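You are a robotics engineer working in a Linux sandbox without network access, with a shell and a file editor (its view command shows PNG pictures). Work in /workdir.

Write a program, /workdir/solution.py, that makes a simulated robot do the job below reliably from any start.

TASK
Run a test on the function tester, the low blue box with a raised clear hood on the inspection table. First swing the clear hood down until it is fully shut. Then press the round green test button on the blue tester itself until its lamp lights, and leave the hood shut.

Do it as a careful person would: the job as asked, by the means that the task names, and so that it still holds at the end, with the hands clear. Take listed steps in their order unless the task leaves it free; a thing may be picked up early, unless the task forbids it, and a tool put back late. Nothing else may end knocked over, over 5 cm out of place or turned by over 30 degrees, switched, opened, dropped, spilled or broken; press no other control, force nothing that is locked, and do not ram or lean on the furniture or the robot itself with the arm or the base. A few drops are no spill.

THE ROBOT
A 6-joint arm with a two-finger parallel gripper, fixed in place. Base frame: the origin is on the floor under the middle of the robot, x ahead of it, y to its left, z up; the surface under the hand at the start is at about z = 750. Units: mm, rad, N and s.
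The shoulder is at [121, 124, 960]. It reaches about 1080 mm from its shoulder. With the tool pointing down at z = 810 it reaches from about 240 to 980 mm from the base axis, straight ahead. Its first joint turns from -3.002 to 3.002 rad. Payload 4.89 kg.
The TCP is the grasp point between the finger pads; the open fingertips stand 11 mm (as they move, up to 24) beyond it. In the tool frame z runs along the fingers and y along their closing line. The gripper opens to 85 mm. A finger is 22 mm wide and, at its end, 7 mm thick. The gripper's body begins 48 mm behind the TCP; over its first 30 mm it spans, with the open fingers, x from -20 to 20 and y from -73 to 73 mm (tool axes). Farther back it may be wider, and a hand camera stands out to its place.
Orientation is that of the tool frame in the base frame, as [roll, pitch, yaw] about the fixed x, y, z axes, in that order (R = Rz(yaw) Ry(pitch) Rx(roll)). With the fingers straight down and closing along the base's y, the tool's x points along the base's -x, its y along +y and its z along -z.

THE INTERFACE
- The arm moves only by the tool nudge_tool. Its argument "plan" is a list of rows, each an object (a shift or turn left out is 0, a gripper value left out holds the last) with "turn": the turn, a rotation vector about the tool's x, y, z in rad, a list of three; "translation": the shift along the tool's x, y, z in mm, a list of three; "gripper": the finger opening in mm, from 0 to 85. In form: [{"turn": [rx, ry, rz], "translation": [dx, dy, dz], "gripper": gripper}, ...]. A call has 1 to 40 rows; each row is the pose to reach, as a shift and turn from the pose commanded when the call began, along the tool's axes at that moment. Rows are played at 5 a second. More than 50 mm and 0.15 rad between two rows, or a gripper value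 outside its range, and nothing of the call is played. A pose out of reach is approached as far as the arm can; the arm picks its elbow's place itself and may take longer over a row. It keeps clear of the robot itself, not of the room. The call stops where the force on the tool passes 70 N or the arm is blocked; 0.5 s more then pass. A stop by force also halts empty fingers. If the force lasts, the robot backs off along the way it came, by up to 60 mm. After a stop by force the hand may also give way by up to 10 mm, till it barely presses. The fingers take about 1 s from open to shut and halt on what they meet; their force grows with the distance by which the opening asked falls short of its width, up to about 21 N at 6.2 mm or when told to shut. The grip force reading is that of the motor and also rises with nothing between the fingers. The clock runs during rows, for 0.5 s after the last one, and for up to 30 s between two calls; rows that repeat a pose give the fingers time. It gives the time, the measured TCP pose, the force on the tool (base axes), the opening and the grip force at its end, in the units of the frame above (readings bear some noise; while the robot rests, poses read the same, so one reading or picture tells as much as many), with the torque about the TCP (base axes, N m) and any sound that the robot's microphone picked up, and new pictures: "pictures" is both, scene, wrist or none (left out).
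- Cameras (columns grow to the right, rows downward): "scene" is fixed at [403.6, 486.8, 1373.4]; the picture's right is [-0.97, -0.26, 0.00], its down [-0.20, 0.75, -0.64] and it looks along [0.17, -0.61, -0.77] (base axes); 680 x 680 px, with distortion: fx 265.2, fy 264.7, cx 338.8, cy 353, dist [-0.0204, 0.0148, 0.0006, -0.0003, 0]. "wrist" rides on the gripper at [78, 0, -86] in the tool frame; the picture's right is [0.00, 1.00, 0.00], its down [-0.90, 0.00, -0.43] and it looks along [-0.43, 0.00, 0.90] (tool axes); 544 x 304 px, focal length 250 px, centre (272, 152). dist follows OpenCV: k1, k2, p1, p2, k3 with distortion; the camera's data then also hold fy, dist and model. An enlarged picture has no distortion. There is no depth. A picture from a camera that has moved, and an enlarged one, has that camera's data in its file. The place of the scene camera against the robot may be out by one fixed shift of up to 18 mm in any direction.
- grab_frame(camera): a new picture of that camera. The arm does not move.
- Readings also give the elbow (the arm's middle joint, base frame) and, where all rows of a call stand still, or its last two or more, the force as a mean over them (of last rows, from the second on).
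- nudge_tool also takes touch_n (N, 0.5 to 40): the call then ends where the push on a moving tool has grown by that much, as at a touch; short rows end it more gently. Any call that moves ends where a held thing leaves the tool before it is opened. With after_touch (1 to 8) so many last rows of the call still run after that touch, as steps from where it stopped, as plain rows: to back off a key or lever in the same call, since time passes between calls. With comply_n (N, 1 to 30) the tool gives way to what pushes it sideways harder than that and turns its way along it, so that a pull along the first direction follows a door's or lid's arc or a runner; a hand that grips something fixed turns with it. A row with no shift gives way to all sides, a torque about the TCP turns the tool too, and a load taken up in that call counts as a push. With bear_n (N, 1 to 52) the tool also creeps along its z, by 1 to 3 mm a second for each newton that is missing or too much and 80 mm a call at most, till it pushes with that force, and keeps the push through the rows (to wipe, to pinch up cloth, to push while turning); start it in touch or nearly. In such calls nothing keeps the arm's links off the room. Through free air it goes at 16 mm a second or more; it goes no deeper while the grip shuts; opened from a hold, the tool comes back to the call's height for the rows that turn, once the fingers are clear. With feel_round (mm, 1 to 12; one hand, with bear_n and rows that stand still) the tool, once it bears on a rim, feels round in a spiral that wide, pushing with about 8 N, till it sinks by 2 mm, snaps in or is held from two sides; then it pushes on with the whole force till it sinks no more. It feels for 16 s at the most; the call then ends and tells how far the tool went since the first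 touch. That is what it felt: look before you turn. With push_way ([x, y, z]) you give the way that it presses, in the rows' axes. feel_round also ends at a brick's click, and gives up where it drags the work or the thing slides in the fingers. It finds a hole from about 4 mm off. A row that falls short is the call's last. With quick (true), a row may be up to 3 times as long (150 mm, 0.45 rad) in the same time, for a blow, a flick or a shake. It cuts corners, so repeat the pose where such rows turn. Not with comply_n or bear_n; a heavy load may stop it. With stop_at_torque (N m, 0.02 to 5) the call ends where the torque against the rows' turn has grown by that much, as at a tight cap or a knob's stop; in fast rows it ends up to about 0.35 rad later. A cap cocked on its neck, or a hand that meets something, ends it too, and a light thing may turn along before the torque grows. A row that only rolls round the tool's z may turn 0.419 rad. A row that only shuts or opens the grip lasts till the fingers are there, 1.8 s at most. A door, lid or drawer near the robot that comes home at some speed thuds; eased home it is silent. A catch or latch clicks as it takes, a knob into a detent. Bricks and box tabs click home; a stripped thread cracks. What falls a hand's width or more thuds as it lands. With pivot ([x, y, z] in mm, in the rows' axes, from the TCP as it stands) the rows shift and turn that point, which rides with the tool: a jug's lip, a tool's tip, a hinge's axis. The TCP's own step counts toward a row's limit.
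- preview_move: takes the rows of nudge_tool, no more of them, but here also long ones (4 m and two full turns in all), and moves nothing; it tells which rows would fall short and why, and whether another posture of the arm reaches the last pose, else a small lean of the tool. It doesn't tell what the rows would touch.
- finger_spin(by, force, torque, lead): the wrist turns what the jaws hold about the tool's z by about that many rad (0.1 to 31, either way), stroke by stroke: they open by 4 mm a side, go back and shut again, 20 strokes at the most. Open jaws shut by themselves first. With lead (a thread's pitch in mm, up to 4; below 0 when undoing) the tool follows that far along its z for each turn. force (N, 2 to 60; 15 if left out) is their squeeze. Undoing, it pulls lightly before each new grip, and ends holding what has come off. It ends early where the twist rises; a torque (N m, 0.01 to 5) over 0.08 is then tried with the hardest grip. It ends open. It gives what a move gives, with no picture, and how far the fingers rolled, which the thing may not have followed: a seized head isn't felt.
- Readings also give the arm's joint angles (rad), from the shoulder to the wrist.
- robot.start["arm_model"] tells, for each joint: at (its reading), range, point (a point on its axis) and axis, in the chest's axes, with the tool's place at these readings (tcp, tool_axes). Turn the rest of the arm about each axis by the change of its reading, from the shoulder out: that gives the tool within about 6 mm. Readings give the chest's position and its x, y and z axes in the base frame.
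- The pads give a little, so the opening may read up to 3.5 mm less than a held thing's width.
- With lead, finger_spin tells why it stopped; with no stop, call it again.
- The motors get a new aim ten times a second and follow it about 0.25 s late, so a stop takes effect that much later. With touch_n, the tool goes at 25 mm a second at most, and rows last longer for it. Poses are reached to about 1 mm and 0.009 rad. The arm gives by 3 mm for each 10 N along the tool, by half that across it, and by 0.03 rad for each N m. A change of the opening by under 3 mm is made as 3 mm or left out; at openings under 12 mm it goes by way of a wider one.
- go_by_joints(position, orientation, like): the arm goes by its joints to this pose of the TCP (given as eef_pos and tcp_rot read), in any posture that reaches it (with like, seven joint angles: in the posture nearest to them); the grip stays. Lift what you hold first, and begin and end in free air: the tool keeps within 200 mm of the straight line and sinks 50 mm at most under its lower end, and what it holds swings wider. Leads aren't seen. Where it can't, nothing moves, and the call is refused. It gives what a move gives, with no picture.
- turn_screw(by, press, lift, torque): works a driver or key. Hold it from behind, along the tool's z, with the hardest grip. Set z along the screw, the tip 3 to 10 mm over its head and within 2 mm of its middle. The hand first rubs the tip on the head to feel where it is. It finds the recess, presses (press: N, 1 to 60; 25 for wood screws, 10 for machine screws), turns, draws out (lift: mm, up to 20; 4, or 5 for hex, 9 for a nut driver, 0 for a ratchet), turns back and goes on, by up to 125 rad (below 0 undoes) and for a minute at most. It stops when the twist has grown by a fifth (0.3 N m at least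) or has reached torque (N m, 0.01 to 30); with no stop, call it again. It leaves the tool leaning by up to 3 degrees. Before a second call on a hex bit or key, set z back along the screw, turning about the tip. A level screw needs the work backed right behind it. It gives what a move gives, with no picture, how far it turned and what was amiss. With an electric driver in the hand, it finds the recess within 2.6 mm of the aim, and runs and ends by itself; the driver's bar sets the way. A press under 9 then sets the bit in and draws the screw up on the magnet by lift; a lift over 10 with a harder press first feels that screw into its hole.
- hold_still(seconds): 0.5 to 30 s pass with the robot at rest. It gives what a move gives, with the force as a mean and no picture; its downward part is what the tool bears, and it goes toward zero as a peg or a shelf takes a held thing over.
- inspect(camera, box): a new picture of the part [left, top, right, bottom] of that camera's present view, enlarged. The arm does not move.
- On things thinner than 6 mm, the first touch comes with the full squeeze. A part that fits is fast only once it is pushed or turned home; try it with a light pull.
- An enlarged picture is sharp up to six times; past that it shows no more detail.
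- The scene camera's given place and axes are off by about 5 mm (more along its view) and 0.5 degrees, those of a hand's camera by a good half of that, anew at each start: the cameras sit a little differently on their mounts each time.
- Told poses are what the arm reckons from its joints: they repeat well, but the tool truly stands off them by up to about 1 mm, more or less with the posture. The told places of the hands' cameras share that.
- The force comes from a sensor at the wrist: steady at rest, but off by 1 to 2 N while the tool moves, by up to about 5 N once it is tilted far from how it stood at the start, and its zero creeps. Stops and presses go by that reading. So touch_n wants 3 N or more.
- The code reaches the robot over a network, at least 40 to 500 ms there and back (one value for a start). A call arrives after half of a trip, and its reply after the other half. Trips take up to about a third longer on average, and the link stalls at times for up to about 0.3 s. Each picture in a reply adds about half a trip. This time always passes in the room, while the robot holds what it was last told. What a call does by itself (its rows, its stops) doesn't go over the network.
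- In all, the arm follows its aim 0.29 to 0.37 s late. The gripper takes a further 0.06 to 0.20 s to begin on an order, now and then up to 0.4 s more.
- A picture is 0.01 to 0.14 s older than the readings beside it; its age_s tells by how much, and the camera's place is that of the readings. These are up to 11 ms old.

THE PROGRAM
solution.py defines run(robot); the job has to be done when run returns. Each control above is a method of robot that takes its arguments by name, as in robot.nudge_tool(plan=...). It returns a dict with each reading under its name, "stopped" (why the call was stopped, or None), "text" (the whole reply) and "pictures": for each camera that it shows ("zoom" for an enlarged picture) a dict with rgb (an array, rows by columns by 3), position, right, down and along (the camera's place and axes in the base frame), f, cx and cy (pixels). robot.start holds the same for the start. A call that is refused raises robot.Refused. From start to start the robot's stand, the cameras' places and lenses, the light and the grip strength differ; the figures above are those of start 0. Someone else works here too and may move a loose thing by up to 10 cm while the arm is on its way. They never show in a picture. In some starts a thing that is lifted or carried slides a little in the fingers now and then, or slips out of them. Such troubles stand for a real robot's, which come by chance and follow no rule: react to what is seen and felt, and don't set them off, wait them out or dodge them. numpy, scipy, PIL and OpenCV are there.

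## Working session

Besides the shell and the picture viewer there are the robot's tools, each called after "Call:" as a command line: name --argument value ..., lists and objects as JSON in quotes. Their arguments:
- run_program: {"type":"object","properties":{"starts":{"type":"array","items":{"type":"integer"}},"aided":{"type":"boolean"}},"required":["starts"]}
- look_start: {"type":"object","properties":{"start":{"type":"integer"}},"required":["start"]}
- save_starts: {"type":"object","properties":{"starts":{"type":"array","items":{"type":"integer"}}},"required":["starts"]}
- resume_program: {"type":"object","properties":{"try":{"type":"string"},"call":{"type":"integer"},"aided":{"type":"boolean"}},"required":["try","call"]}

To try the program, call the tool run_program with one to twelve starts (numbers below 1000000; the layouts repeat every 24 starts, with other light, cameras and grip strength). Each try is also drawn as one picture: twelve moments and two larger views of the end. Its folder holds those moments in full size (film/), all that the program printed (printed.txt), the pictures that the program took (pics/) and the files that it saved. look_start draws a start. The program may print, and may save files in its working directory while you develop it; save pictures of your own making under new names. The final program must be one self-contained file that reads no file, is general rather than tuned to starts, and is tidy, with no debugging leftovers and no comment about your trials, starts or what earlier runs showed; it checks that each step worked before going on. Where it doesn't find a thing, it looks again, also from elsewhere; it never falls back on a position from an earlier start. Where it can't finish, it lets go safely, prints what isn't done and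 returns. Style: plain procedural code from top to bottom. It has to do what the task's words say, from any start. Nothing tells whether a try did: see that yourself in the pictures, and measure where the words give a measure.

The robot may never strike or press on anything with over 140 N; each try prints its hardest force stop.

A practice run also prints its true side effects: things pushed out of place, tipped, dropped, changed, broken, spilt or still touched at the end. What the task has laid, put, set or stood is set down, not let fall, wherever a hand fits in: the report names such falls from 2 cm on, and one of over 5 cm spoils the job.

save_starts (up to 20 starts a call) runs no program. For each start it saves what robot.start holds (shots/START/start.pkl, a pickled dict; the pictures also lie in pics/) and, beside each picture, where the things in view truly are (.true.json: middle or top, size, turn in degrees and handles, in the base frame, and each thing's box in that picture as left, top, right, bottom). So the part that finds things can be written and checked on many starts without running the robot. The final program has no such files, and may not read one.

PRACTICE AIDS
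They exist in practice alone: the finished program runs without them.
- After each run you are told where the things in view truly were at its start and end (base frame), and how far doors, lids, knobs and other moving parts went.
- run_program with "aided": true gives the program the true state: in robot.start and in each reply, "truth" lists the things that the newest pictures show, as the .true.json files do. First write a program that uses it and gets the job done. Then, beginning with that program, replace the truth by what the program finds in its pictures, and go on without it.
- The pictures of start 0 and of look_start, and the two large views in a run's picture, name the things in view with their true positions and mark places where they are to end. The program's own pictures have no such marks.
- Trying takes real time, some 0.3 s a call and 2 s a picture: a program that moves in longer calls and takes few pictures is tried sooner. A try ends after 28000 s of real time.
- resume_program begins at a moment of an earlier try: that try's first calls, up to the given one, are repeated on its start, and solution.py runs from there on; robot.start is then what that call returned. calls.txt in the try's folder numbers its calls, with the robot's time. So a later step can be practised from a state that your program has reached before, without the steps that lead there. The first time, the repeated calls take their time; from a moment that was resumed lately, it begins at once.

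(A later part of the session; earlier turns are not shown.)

View /workdir/my/lamp_check.png

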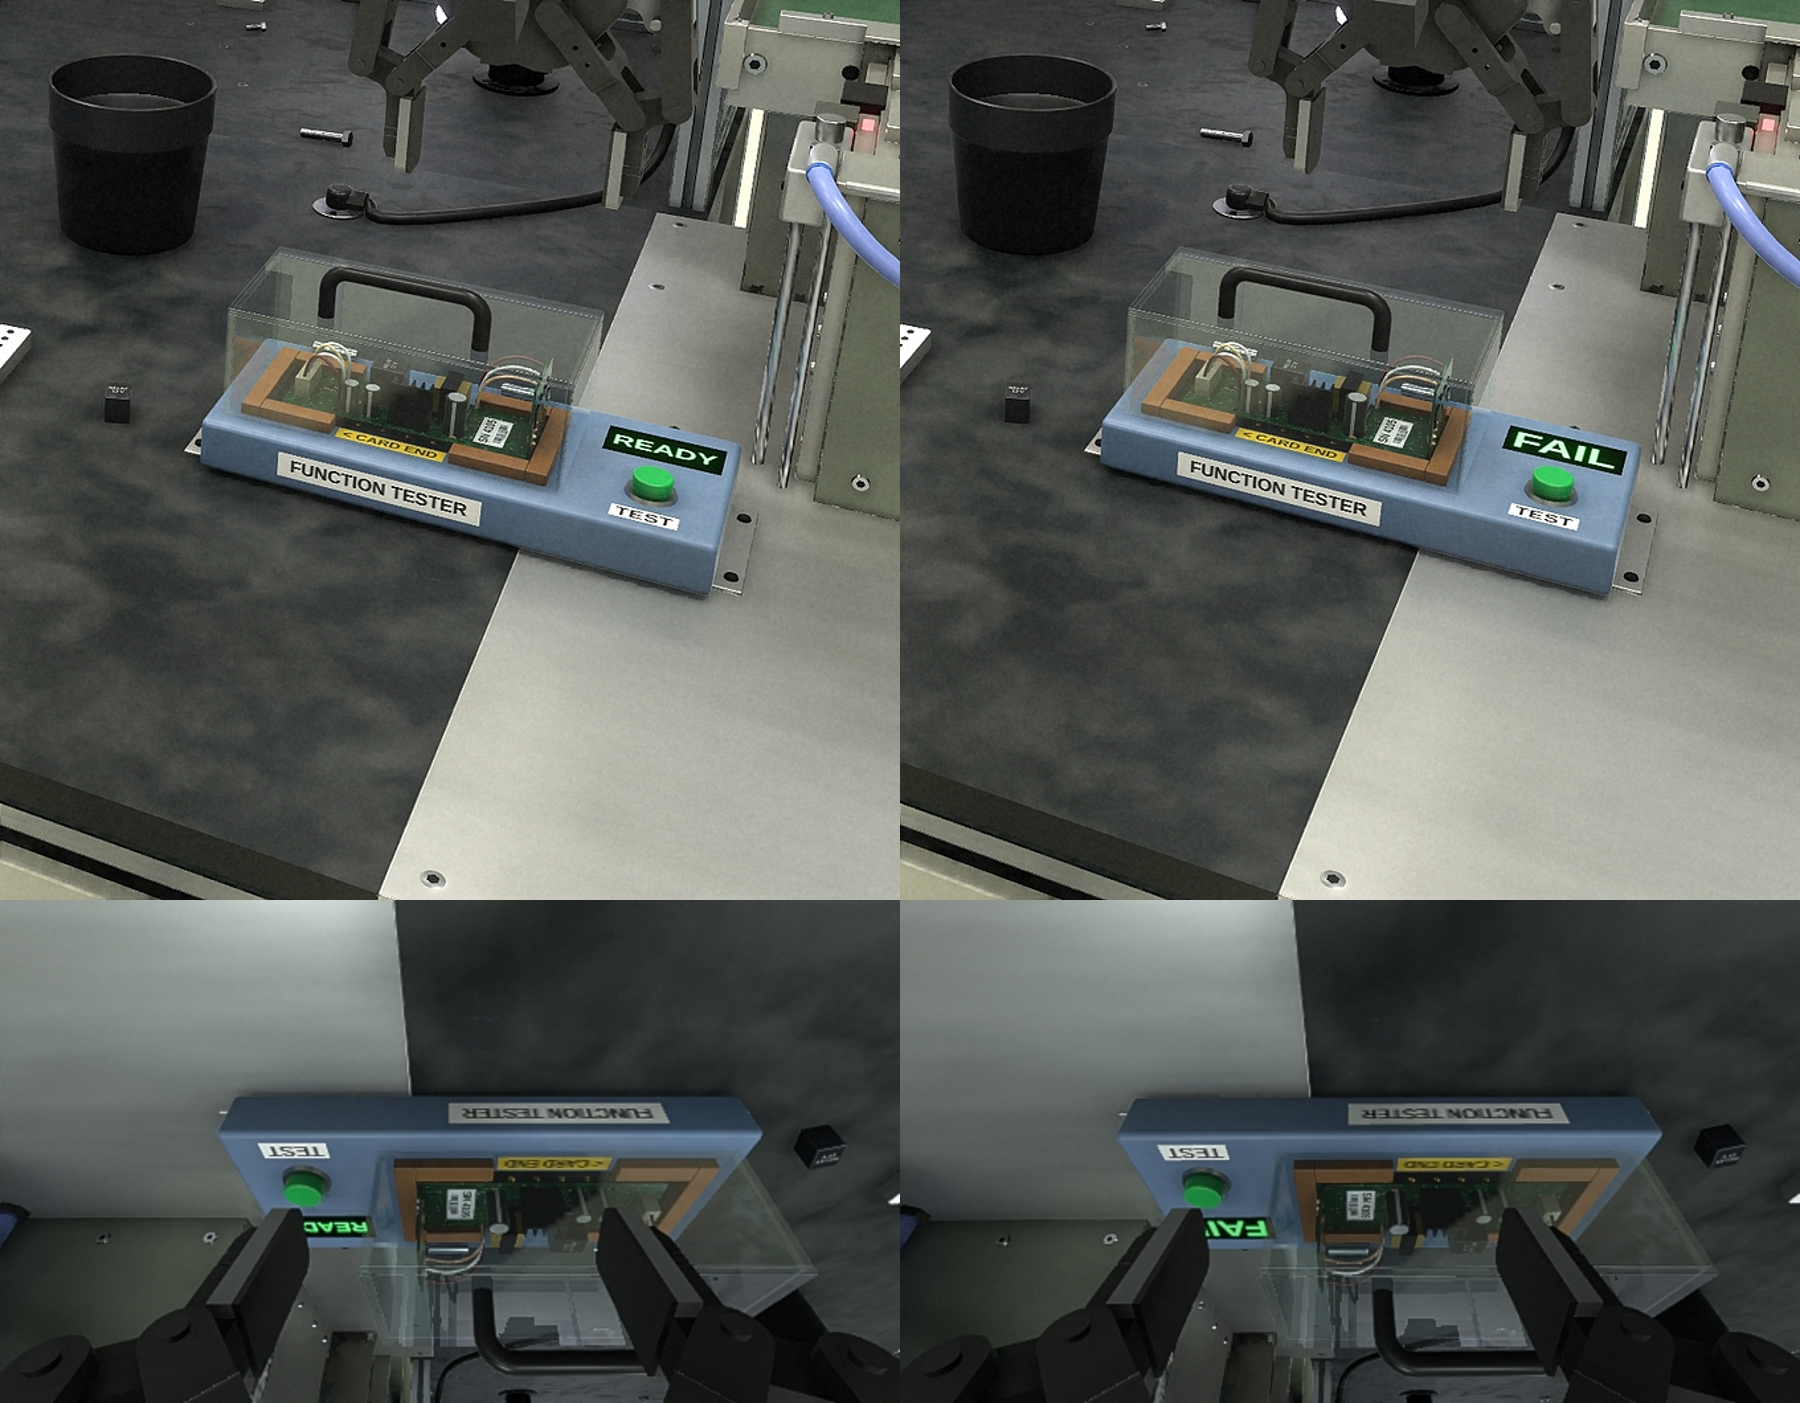

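```bash
cd /workdir; cp solution_v1_backup.py solution.py; cat >> solution.py <<'EOF'


# ---- temporary fault injection
_run = run
class _Wrap:
    def __init__(s, r):
        s.r = r; s.Refused = r.Refused; s.n = 0; s.start = r.start
    def nudge_tool(s, plan, **o):
        s.n += 1
        if o.get("touch_n") == 9:
            plan = [{"translation": [0, 0, -400]}]
        rep = s.r.nudge_tool(plan=plan, **o)
        print(s.n, len(plan), o, np.round(rep["eef_pos"], 1), np.round(rep["force"], 1), rep["grip_width"], rep["stopped"], rep.get("heard"))
        return rep
def run(robot):
    _run(_Wrap(robot))
EOF
```

```text
(no output)
```

Call:
run_program --starts '[103]'

```text
start 103: the program ran to its end; ended at 37 s after 11 calls; force stops 0; side effects: none; picture: runs/011_start103/film.png
truly, at the start (base frame, mm): tester hood middle [665.0, 502.0, 844.0], turned to 92.0 degrees (shut 0.0, open 92.0); test button middle [682.0, 315.0, 794.0], slid to -0.0 (shut 0.0, open 3.0); power board middle [599.0, 432.0, 813.0], turned 45.0 degrees; plug-in relay middle [593.0, 451.0, 803.0], turned 45.0 degrees
truly, at the end (base frame, mm): tester hood middle [593.0, 430.0, 837.0], turned to -0.0 degrees (shut 0.0, open 92.0); test button middle [682.0, 315.0, 794.0], slid to -0.0 (shut 0.0, open 3.0); plug-in relay middle [593.0, 451.0, 803.0], turned 45.0 degrees; power board middle [599.0, 432.0, 813.0], turned 45.0 degrees; plug-in relay middle [453.0, 544.0, 759.0], turned -25.0 degrees; calibration plate middle [368.0, 643.0, 757.0], turned -41.0 degrees; cup middle [573.0, 816.0, 813.0], turned -45.0 degrees; tool drawer middle [385.0, 381.0, 578.0], slid to 0.0 (shut 0.0, open 380.0); sensor board strip middle [1022.0, 362.0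, 951.0], turned -45.0 degrees
truly, parts that move: tester hood turns from 0 (shut) to 92 (open) degrees: 92 at the start, -0 to 92 on the way, -0 at the end; test button slides from 0 (shut) to 3 (open) mm: -0 at the start, -0 to -0 on the way, -0 at the end; tool drawer slides from 0 (shut) to 380 (open) mm: 0 at the start, 0 to 0 on the way, 0 at the end
1 9 {'pictures': 'wrist'} [ 593.5  369.9 1011.3] [-0.6 -0.9  0.7] 85.1 None None
2 5 {'pictures': 'wrist'} [635.6 415.4 965.3] [-0.3  0.5 -0.4] 85.1 None None
3 16 {'pictures': 'wrist'} [615.3 478.8 985.8] [ 0.1 -0.4  0.2] 85.1 None None
4 6 {'pictures': 'wrist'} [703.7 542.4 949.6] [-0.5 -0.8  0. ] 28.5 None None
5 3 {} [703.1 540.6 931.4] [-0.3 -0.2  0.4] 28.5 None None
6 13 {'touch_n': 7} [703.2 540.7 881. ] [-0.2  0.2  1. ] 28.5 None None
7 3 {} [702.9 540.4 881. ] [-2.5 -1.8  1.4] 9.9 None None
8 32 {'touch_n': 22} [580.1 417.4 908.5] [-2.5  4.9 -1.2] 9.5 None None
Not done: shutting the hood and pressing the test button, as row 1 steps farther than a row can; nothing moved.
10 3 {} [579.7 416.6 908. ] [-0.7 -2.3 -0.8] 28.9 None None
11 6 {} [580.9 415.9 970.3] [-0.1 -0.2 -0.1] 28.5 None click
```

```bash
cd /workdir; cp solution_v1_backup.py solution.py; tail -5 solution.py; cmp solution.py runs/008_start100/solution.py && echo same
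```

```text
            shut_hood(robot, now, tester, mount)
        print("Done: the hood is shut and the test has run.")
    except (RuntimeError, robot.Refused) as trouble:
        print(f"Not done: {undone}, as {trouble}.")
        let_go(robot, now)
same
```

Call:
run_program --starts '[104,105,106,107,108,109,110,111,112,113,114,115]'

```text
start 104: the program ran to its end; ended at 72 s after 20 calls; force stops 0; side effects: none; picture: runs/012_start104/film.png
truly, at the start (base frame, mm): tester hood middle [700.0, 467.0, 844.0], turned to 92.0 degrees (shut 0.0, open 92.0); test button middle [718.0, 279.0, 794.0], slid to -0.0 (shut 0.0, open 3.0); plug-in relay middle [488.0, 509.0, 759.0], turned -25.0 degrees; calibration plate middle [403.0, 608.0, 757.0], turned -41.0 degrees; plug-in relay middle [629.0, 416.0, 803.0], turned 45.0 degrees; power board middle [634.0, 396.0, 813.0], turned 45.0 degrees
truly, at the end (base frame, mm): tester hood middle [628.0, 395.0, 837.0], turned to -0.0 degrees (shut 0.0, open 92.0); test button middle [718.0, 279.0, 794.0], slid to -0.0 (shut 0.0, open 3.0); power board middle [634.0, 396.0, 813.0], turned 45.0 degrees; plug-in relay middle [629.0, 416.0, 803.0], turned 45.0 degrees; plug-in relay middle [488.0, 509.0, 759.0], turned -25.0 degrees; calibration plate middle [403.0, 608.0, 757.0], turned -41.0 degrees; sensor board strip middle [1058.0, 327.0, 951.0], turned -45.0 degrees
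truly, parts that move: tester hood turns from 0 (shut) to 92 (open) degrees: 92 at the start, -0 to 92 on the way, -0 at the end; test button slides from 0 (shut) to 3 (open) mm: -0 at the start, -0 to 3 on the way, -0 at the end; tool drawer slides from 0 (shut) to 380 (open) mm: 0 at the start, 0 to 0 on the way, 0 at the end; sliding clamp rail slides from 0 (shut) to 14 (open) mm: -0 at the start, -0 to -0 on the way, -0 at the end; belt speed dial turns from -90 (shut) to 90 (open) degrees: 0 at the start, 0 to 0 on the way, 0 at the end
Done: the hood is shut and the test has run.

start 105: the program ran to its end; ended at 70 s after 20 calls; force stops 0; side effects: none; picture: runs/012_start105/film.png
truly, at the start (base frame, mm): tester hood middle [665.0, 432.0, 844.0], turned to 92.0 degrees (shut 0.0, open 92.0); test button middle [682.0, 244.0, 794.0], slid to -0.0 (shut 0.0, open 3.0); power board middle [599.0, 361.0, 813.0], turned 45.0 degrees; plug-in relay middle [593.0, 381.0, 803.0], turned 45.0 degrees
truly, at the end (base frame, mm): tester hood middle [593.0, 360.0, 837.0], turned to -0.0 degrees (shut 0.0, open 92.0); test button middle [682.0, 244.0, 794.0], slid to -0.0 (shut 0.0, open 3.0); power board middle [599.0, 361.0, 813.0], turned 45.0 degrees; plug-in relay middle [593.0, 381.0, 803.0], turned 45.0 degrees; plug-in relay middle [452.0, 474.0, 759.0], turned -25.0 degrees; calibration plate middle [367.0, 573.0, 757.0], turned -41.0 degrees; sensor board strip middle [1022.0, 292.0, 951.0], turned -45.0 degrees
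truly, parts that move: tester hood turns from 0 (shut) to 92 (open) degrees: 92 at the start, -0 to 92 on the way, -0 at the end; test button slides from 0 (shut) to 3 (open) mm: -0 at the start, -0 to 3 on the way, -0 at the end; tool drawer slides from 0 (shut) to 380 (open) mm: 0 at the start, 0 to 0 on the way, 0 at the end; sliding clamp rail slides from 0 (shut) to 14 (open) mm: -0 at the start, -0 to -0 on the way, -0 at the end; belt speed dial turns from -90 (shut) to 90 (open) degrees: 0 at the start, 0 to 0 on the way, 0 at the end
Done: the hood is shut and the test has run.

start 106: the program ran to its end; ended at 68 s after 20 calls; force stops 0; side effects: none; picture: runs/012_start106/film.png
truly, at the start (base frame, mm): tester hood middle [665.0, 502.0, 844.0], turned to 92.0 degrees (shut 0.0, open 92.0); test button middle [682.0, 315.0, 794.0], slid to -0.0 (shut 0.0, open 3.0); plug-in relay middle [593.0, 451.0, 803.0], turned 45.0 degrees; power board middle [599.0, 432.0, 813.0], turned 45.0 degrees; plug-in relay middle [453.0, 544.0, 759.0], turned -25.0 degrees
truly, at the end (base frame, mm): tester hood middle [593.0, 430.0, 837.0], turned to -0.0 degrees (shut 0.0, open 92.0); test button middle [682.0, 315.0, 794.0], slid to -0.0 (shut 0.0, open 3.0); power board middle [599.0, 432.0, 813.0], turned 45.0 degrees; plug-in relay middle [593.0, 451.0, 803.0], turned 45.0 degrees; plug-in relay middle [453.0, 544.0, 759.0], turned -25.0 degrees; calibration plate middle [368.0, 643.0, 757.0], turned -41.0 degrees; sensor board strip middle [1022.0, 362.0, 951.0], turned -45.0 degrees
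truly, parts that move: tester hood turns from 0 (shut) to 92 (open) degrees: 92 at the start, 0 to 92 on the way, -0 at the end; test button slides from 0 (shut) to 3 (open) mm: -0 at the start, -0 to 3 on the way, -0 at the end; tool drawer slides from 0 (shut) to 380 (open) mm: 0 at the start, 0 to 0 on the way, 0 at the end; sliding clamp rail slides from 0 (shut) to 14 (open) mm: -0 at the start, -0 to -0 on the way, -0 at the end
Done: the hood is shut and the test has run.

start 107: the program ran to its end; ended at 76 s after 20 calls; force stops 0; side effects: none; picture: runs/012_start107/film.png
truly, at the start (base frame, mm): tester hood middle [700.0, 467.0, 844.0], turned to 92.0 degrees (shut 0.0, open 92.0); test button middle [718.0, 279.0, 794.0], slid to -0.0 (shut 0.0, open 3.0); calibration plate middle [403.0, 608.0, 757.0], turned -41.0 degrees; power board middle [342.0, 740.0, 781.0], turned -44.0 degrees
truly, at the end (base frame, mm): tester hood middle [628.0, 395.0, 837.0], turned to -0.0 degrees (shut 0.0, open 92.0); test button middle [718.0, 279.0, 794.0], slid to -0.0 (shut 0.0, open 3.0); power board middle [634.0, 396.0, 813.0], turned 45.0 degrees; plug-in relay middle [629.0, 416.0, 803.0], turned 45.0 degrees; plug-in relay middle [488.0, 509.0, 759.0], turned -25.0 degrees; calibration plate middle [403.0, 608.0, 757.0], turned -41.0 degrees; sensor board strip middle [1058.0, 327.0, 951.0], turned -45.0 degrees
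truly, parts that move: tester hood turns from 0 (shut) to 92 (open) degrees: 92 at the start, 0 to 92 on the way, -0 at the end; test button slides from 0 (shut) to 3 (open) mm: -0 at the start, -0 to 3 on the way, -0 at the end; tool drawer slides from 0 (shut) to 380 (open) mm: 0 at the start, 0 to 0 on the way, 0 at the end; sliding clamp rail slides from 0 (shut) to 14 (open) mm: -0 at the start, -0 to -0 on the way, -0 at the end; belt speed dial turns from -90 (shut) to 90 (open) degrees: 0 at the start, 0 to 0 on the way, 0 at the end
Done: the hood is shut and the test has run.

start 108: the program ran to its end; ended at 72 s after 20 calls; force stops 0; side effects: none; picture: runs/012_start108/film.png
truly, at the start (base frame, mm): tester hood middle [665.0, 432.0, 844.0], turned to 92.0 degrees (shut 0.0, open 92.0); test button middle [682.0, 244.0, 794.0], slid to -0.0 (shut 0.0, open 3.0); calibration plate middle [368.0, 573.0, 757.0], turned -41.0 degrees
truly, at the end (base frame, mm): tester hood middle [593.0, 359.0, 837.0], turned to -0.0 degrees (shut 0.0, open 92.0); test button middle [682.0, 244.0, 794.0], slid to -0.0 (shut 0.0, open 3.0); power board middle [599.0, 361.0, 813.0], turned 45.0 degrees; plug-in relay middle [593.0, 381.0, 803.0], turned 45.0 degrees; plug-in relay middle [453.0, 474.0, 759.0], turned -25.0 degrees; calibration plate middle [368.0, 573.0, 757.0], turned -41.0 degrees; sensor board strip middle [1022.0, 291.0, 951.0], turned -45.0 degrees
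truly, parts that move: tester hood turns from 0 (shut) to 92 (open) degrees: 92 at the start, -0 to 92 on the way, -0 at the end; test button slides from 0 (shut) to 3 (open) mm: -0 at the start, -0 to 3 on the way, -0 at the end; sliding clamp rail slides from 0 (shut) to 14 (open) mm: -0 at the start, -0 to -0 on the way, -0 at the end; belt speed dial turns from -90 (shut) to 90 (open) degrees: 0 at the start, 0 to 0 on the way, 0 at the end
Done: the hood is shut and the test has run.

start 109: the program ran to its end; ended at 68 s after 20 calls; force stops 0; side effects: none; picture: runs/012_start109/film.png
truly, at the start (base frame, mm): tester hood middle [665.0, 503.0, 844.0], turned to 92.0 degrees (shut 0.0, open 92.0); test button middle [682.0, 315.0, 794.0], slid to -0.0 (shut 0.0, open 3.0); back belt switch middle [946.0, -29.0, 1140.0], turned to 0.0 degrees (shut -50.0, open 50.0); belt speed dial middle [946.0, -29.0, 1000.0], turned to 0.0 degrees (shut -90.0, open 90.0); main switch middle [954.0, -36.0, 1265.0], turned to 90.0 degrees (shut 0.0, open 90.0)
truly, at the end (base frame, mm): tester hood middle [593.0, 430.0, 837.0], turned to -0.0 degrees (shut 0.0, open 92.0); test button middle [682.0, 315.0, 794.0], slid to -0.0 (shut 0.0, open 3.0); power board middle [599.0, 432.0, 813.0], turned 45.0 degrees; plug-in relay middle [593.0, 452.0, 803.0], turned 45.0 degrees; plug-in relay middle [452.0, 545.0, 759.0], turned -25.0 degrees; calibration plate middle [367.0, 644.0, 757.0], turned -41.0 degrees; sensor board strip middle [1022.0, 362.0, 951.0], turned -45.0 degrees
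truly, parts that move: tester hood turns from 0 (shut) to 92 (open) degrees: 92 at the start, 0 to 92 on the way, -0 at the end; test button slides from 0 (shut) to 3 (open) mm: -0 at the start, -0 to 3 on the way, -0 at the end; back belt switch turns from -50 (shut) to 50 (open) degrees: 0 at the start, 0 to 0 on the way, 0 at the end; belt speed dial turns from -90 (shut) to 90 (open) degrees: 0 at the start, 0 to 0 on the way, 0 at the end; main switch turns from 0 (shut) to 90 (open) degrees: 90 at the start, 90 to 90 on the way, 90 at the end; tool drawer slides from 0 (shut) to 380 (open) mm: 0 at the start, 0 to 0 on the way, 0 at the end; sliding clamp rail slides from 0 (shut) to 14 (open) mm: -0 at the start, -0 to -0 on the way, -0 at the end
Done: the hood is shut and the test has run.

start 110: the program ran to its end; ended at 68 s after 20 calls; force stops 0; side effects: none; picture: runs/012_start110/film.png
truly, at the start (base frame, mm): tester hood middle [700.0, 467.0, 844.0], turned to 92.0 degrees (shut 0.0, open 92.0); test button middle [718.0, 279.0, 794.0], slid to -0.0 (shut 0.0, open 3.0)
truly, at the end (base frame, mm): tester hood middle [628.0, 395.0, 837.0], turned to -0.0 degrees (shut 0.0, open 92.0); test button middle [718.0, 279.0, 794.0], slid to -0.0 (shut 0.0, open 3.0); power board middle [634.0, 396.0, 813.0], turned 45.0 degrees; plug-in relay middle [629.0, 416.0, 803.0], turned 45.0 degrees; plug-in relay middle [488.0, 509.0, 759.0], turned -25.0 degrees; calibration plate middle [403.0, 608.0, 757.0], turned -41.0 degrees; sensor board strip middle [1058.0, 327.0, 951.0], turned -45.0 degrees
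truly, parts that move: tester hood turns from 0 (shut) to 92 (open) degrees: 92 at the start, -0 to 92 on the way, -0 at the end; test button slides from 0 (shut) to 3 (open) mm: -0 at the start, -0 to 3 on the way, -0 at the end; tool drawer slides from 0 (shut) to 380 (open) mm: 0 at the start, 0 to 0 on the way, 0 at the end; sliding clamp rail slides from 0 (shut) to 14 (open) mm: -0 at the start, -0 to -0 on the way, -0 at the end; belt speed dial turns from -90 (shut) to 90 (open) degrees: 0 at the start, 0 to 0 on the way, 0 at the end
Done: the hood is shut and the test has run.

start 111: the program ran to its end; ended at 67 s after 20 calls; force stops 0; side effects: none; picture: runs/012_start111/film.png
truly, at the start (base frame, mm): tester hood middle [665.0, 432.0, 844.0], turned to 92.0 degrees (shut 0.0, open 92.0); test button middle [682.0, 244.0, 794.0], slid to -0.0 (shut 0.0, open 3.0); belt speed dial middle [946.0, -100.0, 1000.0], turned to 0.0 degrees (shut -90.0, open 90.0)
truly, at the end (base frame, mm): tester hood middle [593.0, 360.0, 837.0], turned to -0.0 degrees (shut 0.0, open 92.0); test button middle [682.0, 244.0, 794.0], slid to -0.0 (shut 0.0, open 3.0); power board middle [599.0, 361.0, 813.0], turned 45.0 degrees; plug-in relay middle [593.0, 381.0, 803.0], turned 45.0 degrees; plug-in relay middle [452.0, 474.0, 759.0], turned -25.0 degrees; calibration plate middle [367.0, 573.0, 757.0], turned -41.0 degrees; sensor board strip middle [1022.0, 292.0, 951.0], turned -45.0 degrees
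truly, parts that move: tester hood turns from 0 (shut) to 92 (open) degrees: 92 at the start, 0 to 92 on the way, -0 at the end; test button slides from 0 (shut) to 3 (open) mm: -0 at the start, -0 to 3 on the way, -0 at the end; belt speed dial turns from -90 (shut) to 90 (open) degrees: 0 at the start, 0 to 0 on the way, 0 at the end; tool drawer slides from 0 (shut) to 380 (open) mm: 0 at the start, 0 to 0 on the way, 0 at the end; sliding clamp rail slides from 0 (shut) to 14 (open) mm: -0 at the start, -0 to -0 on the way, -0 at the end
Done: the hood is shut and the test has run.

start 112: the program ran to its end; ended at 73 s after 20 calls; force stops 0; side effects: none; picture: runs/012_start112/film.png
truly, at the start (base frame, mm): tester hood middle [665.0, 502.0, 844.0], turned to 92.0 degrees (shut 0.0, open 92.0); test button middle [682.0, 315.0, 794.0], slid to -0.0 (shut 0.0, open 3.0); power board middle [599.0, 432.0, 813.0], turned 45.0 degrees; plug-in relay middle [593.0, 451.0, 803.0], turned 45.0 degrees
truly, at the end (base frame, mm): tester hood middle [593.0, 430.0, 837.0], turned to -0.0 degrees (shut 0.0, open 92.0); test button middle [682.0, 315.0, 794.0], slid to -0.0 (shut 0.0, open 3.0); power board middle [599.0, 432.0, 813.0], turned 45.0 degrees; plug-in relay middle [593.0, 451.0, 803.0], turned 45.0 degrees; plug-in relay middle [453.0, 544.0, 759.0], turned -25.0 degrees; calibration plate middle [368.0, 643.0, 757.0], turned -41.0 degrees; sensor board strip middle [1022.0, 362.0, 951.0], turned -45.0 degrees
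truly, parts that move: tester hood turns from 0 (shut) to 92 (open) degrees: 92 at the start, 0 to 92 on the way, -0 at the end; test button slides from 0 (shut) to 3 (open) mm: -0 at the start, -0 to 3 on the way, -0 at the end; tool drawer slides from 0 (shut) to 380 (open) mm: 0 at the start, 0 to 0 on the way, 0 at the end; sliding clamp rail slides from 0 (shut) to 14 (open) mm: -0 at the start, -0 to -0 on the way, -0 at the end; belt speed dial turns from -90 (shut) to 90 (open) degrees: 0 at the start, 0 to 0 on the way, 0 at the end
Done: the hood is shut and the test has run.

start 113: the program ran to its end; ended at 75 s after 20 calls; force stops 0; side effects: none; picture: runs/012_start113/film.png
truly, at the start (base frame, mm): tester hood middle [700.0, 467.0, 844.0], turned to 92.0 degrees (shut 0.0, open 92.0); test button middle [718.0, 280.0, 794.0], slid to -0.0 (shut 0.0, open 3.0)
truly, at the end (base frame, mm): tester hood middle [628.0, 395.0, 837.0], turned to -0.0 degrees (shut 0.0, open 92.0); test button middle [718.0, 280.0, 794.0], slid to -0.0 (shut 0.0, open 3.0); power board middle [634.0, 397.0, 813.0], turned 45.0 degrees; plug-in relay middle [628.0, 416.0, 803.0], turned 45.0 degrees; plug-in relay middle [488.0, 509.0, 759.0], turned -25.0 degrees; calibration plate middle [403.0, 608.0, 757.0], turned -41.0 degrees; sensor board strip middle [1058.0, 327.0, 951.0], turned -45.0 degrees
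truly, parts that move: tester hood turns from 0 (shut) to 92 (open) degrees: 92 at the start, -0 to 92 on the way, -0 at the end; test button slides from 0 (shut) to 3 (open) mm: -0 at the start, -0 to 3 on the way, -0 at the end; tool drawer slides from 0 (shut) to 380 (open) mm: 0 at the start, 0 to 0 on the way, 0 at the end; belt speed dial turns from -90 (shut) to 90 (open) degrees: 0 at the start, 0 to 0 on the way, 0 at the end
Done: the hood is shut and the test has run.

start 114: the program ran to its end; ended at 71 s after 20 calls; force stops 0; side effects: none; picture: runs/012_start114/film.png
truly, at the start (base frame, mm): tester hood middle [665.0, 502.0, 844.0], turned to 92.0 degrees (shut 0.0, open 92.0); test button middle [682.0, 315.0, 794.0], slid to -0.0 (shut 0.0, open 3.0); calibration plate middle [368.0, 643.0, 757.0], turned -41.0 degrees; plug-in relay middle [453.0, 544.0, 759.0], turned -25.0 degrees
truly, at the end (base frame, mm): tester hood middle [593.0, 430.0, 837.0], turned to -0.0 degrees (shut 0.0, open 92.0); test button middle [682.0, 315.0, 794.0], slid to -0.0 (shut 0.0, open 3.0); power board middle [599.0, 432.0, 813.0], turned 45.0 degrees; plug-in relay middle [593.0, 451.0, 803.0], turned 45.0 degrees; plug-in relay middle [453.0, 544.0, 759.0], turned -25.0 degrees; calibration plate middle [368.0, 643.0, 757.0], turned -41.0 degrees; sensor board strip middle [1022.0, 362.0, 951.0], turned -45.0 degrees
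truly, parts that move: tester hood turns from 0 (shut) to 92 (open) degrees: 92 at the start, -0 to 92 on the way, -0 at the end; test button slides from 0 (shut) to 3 (open) mm: -0 at the start, -0 to 3 on the way, -0 at the end; tool drawer slides from 0 (shut) to 380 (open) mm: 0 at the start, 0 to 0 on the way, 0 at the end; sliding clamp rail slides from 0 (shut) to 14 (open) mm: -0 at the start, -0 to -0 on the way, -0 at the end; belt speed dial turns from -90 (shut) to 90 (open) degrees: 0 at the start, 0 to 0 on the way, 0 at the end
Done: the hood is shut and the test has run.

start 115: the program ran to its end; ended at 71 s after 20 calls; force stops 0; side effects: none; picture: runs/012_start115/film.png
truly, at the start (base frame, mm): tester hood middle [700.0, 467.0, 844.0], turned to 92.0 degrees (shut 0.0, open 92.0); test button middle [718.0, 279.0, 794.0], slid to -0.0 (shut 0.0, open 3.0); plug-in relay middle [629.0, 416.0, 803.0], turned 45.0 degrees
truly, at the end (base frame, mm): tester hood middle [628.0, 395.0, 837.0], turned to -0.0 degrees (shut 0.0, open 92.0); test button middle [718.0, 279.0, 794.0], slid to -0.0 (shut 0.0, open 3.0); power board middle [634.0, 396.0, 813.0], turned 45.0 degrees; plug-in relay middle [629.0, 416.0, 803.0], turned 45.0 degrees; plug-in relay middle [488.0, 509.0, 759.0], turned -25.0 degrees; calibration plate middle [403.0, 608.0, 757.0], turned -41.0 degrees; sensor board strip middle [1058.0, 327.0, 951.0], turned -45.0 degrees
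truly, parts that move: tester hood turns from 0 (shut) to 92 (open) degrees: 92 at the start, -0 to 92 on the way, -0 at the end; test button slides from 0 (shut) to 3 (open) mm: -0 at the start, -0 to 3 on the way, -0 at the end; tool drawer slides from 0 (shut) to 380 (open) mm: 0 at the start, 0 to 0 on the way, 0 at the end; sliding clamp rail slides from 0 (shut) to 14 (open) mm: -0 at the start, -0 to -0 on the way, -0 at the end; belt speed dial turns from -90 (shut) to 90 (open) degrees: 0 at the start, 0 to 0 on the way, 0 at the end
Done: the hood is shut and the test has run.
```

```bash
cd /workdir; python -c "
from PIL import Image, ImageDraw
import glob
W,H=544,304
im=Image.new('RGB',(W*3,H*4))
for i,s in enumerate(range(104,116)):
    f=sorted(glob.glob(f'runs/012_start{s}/pics/*_wrist.png'))[-1]
    p=Image.open(f).convert('RGB').resize((W,H)); ImageDraw.Draw(p).text((5,5),str(s),fill=(255,0,0))
    im.paste(p,((i%3)*W,(i//3)*H))
im.save('my/run012_ends.png')
"
```

```text
(no output)
```

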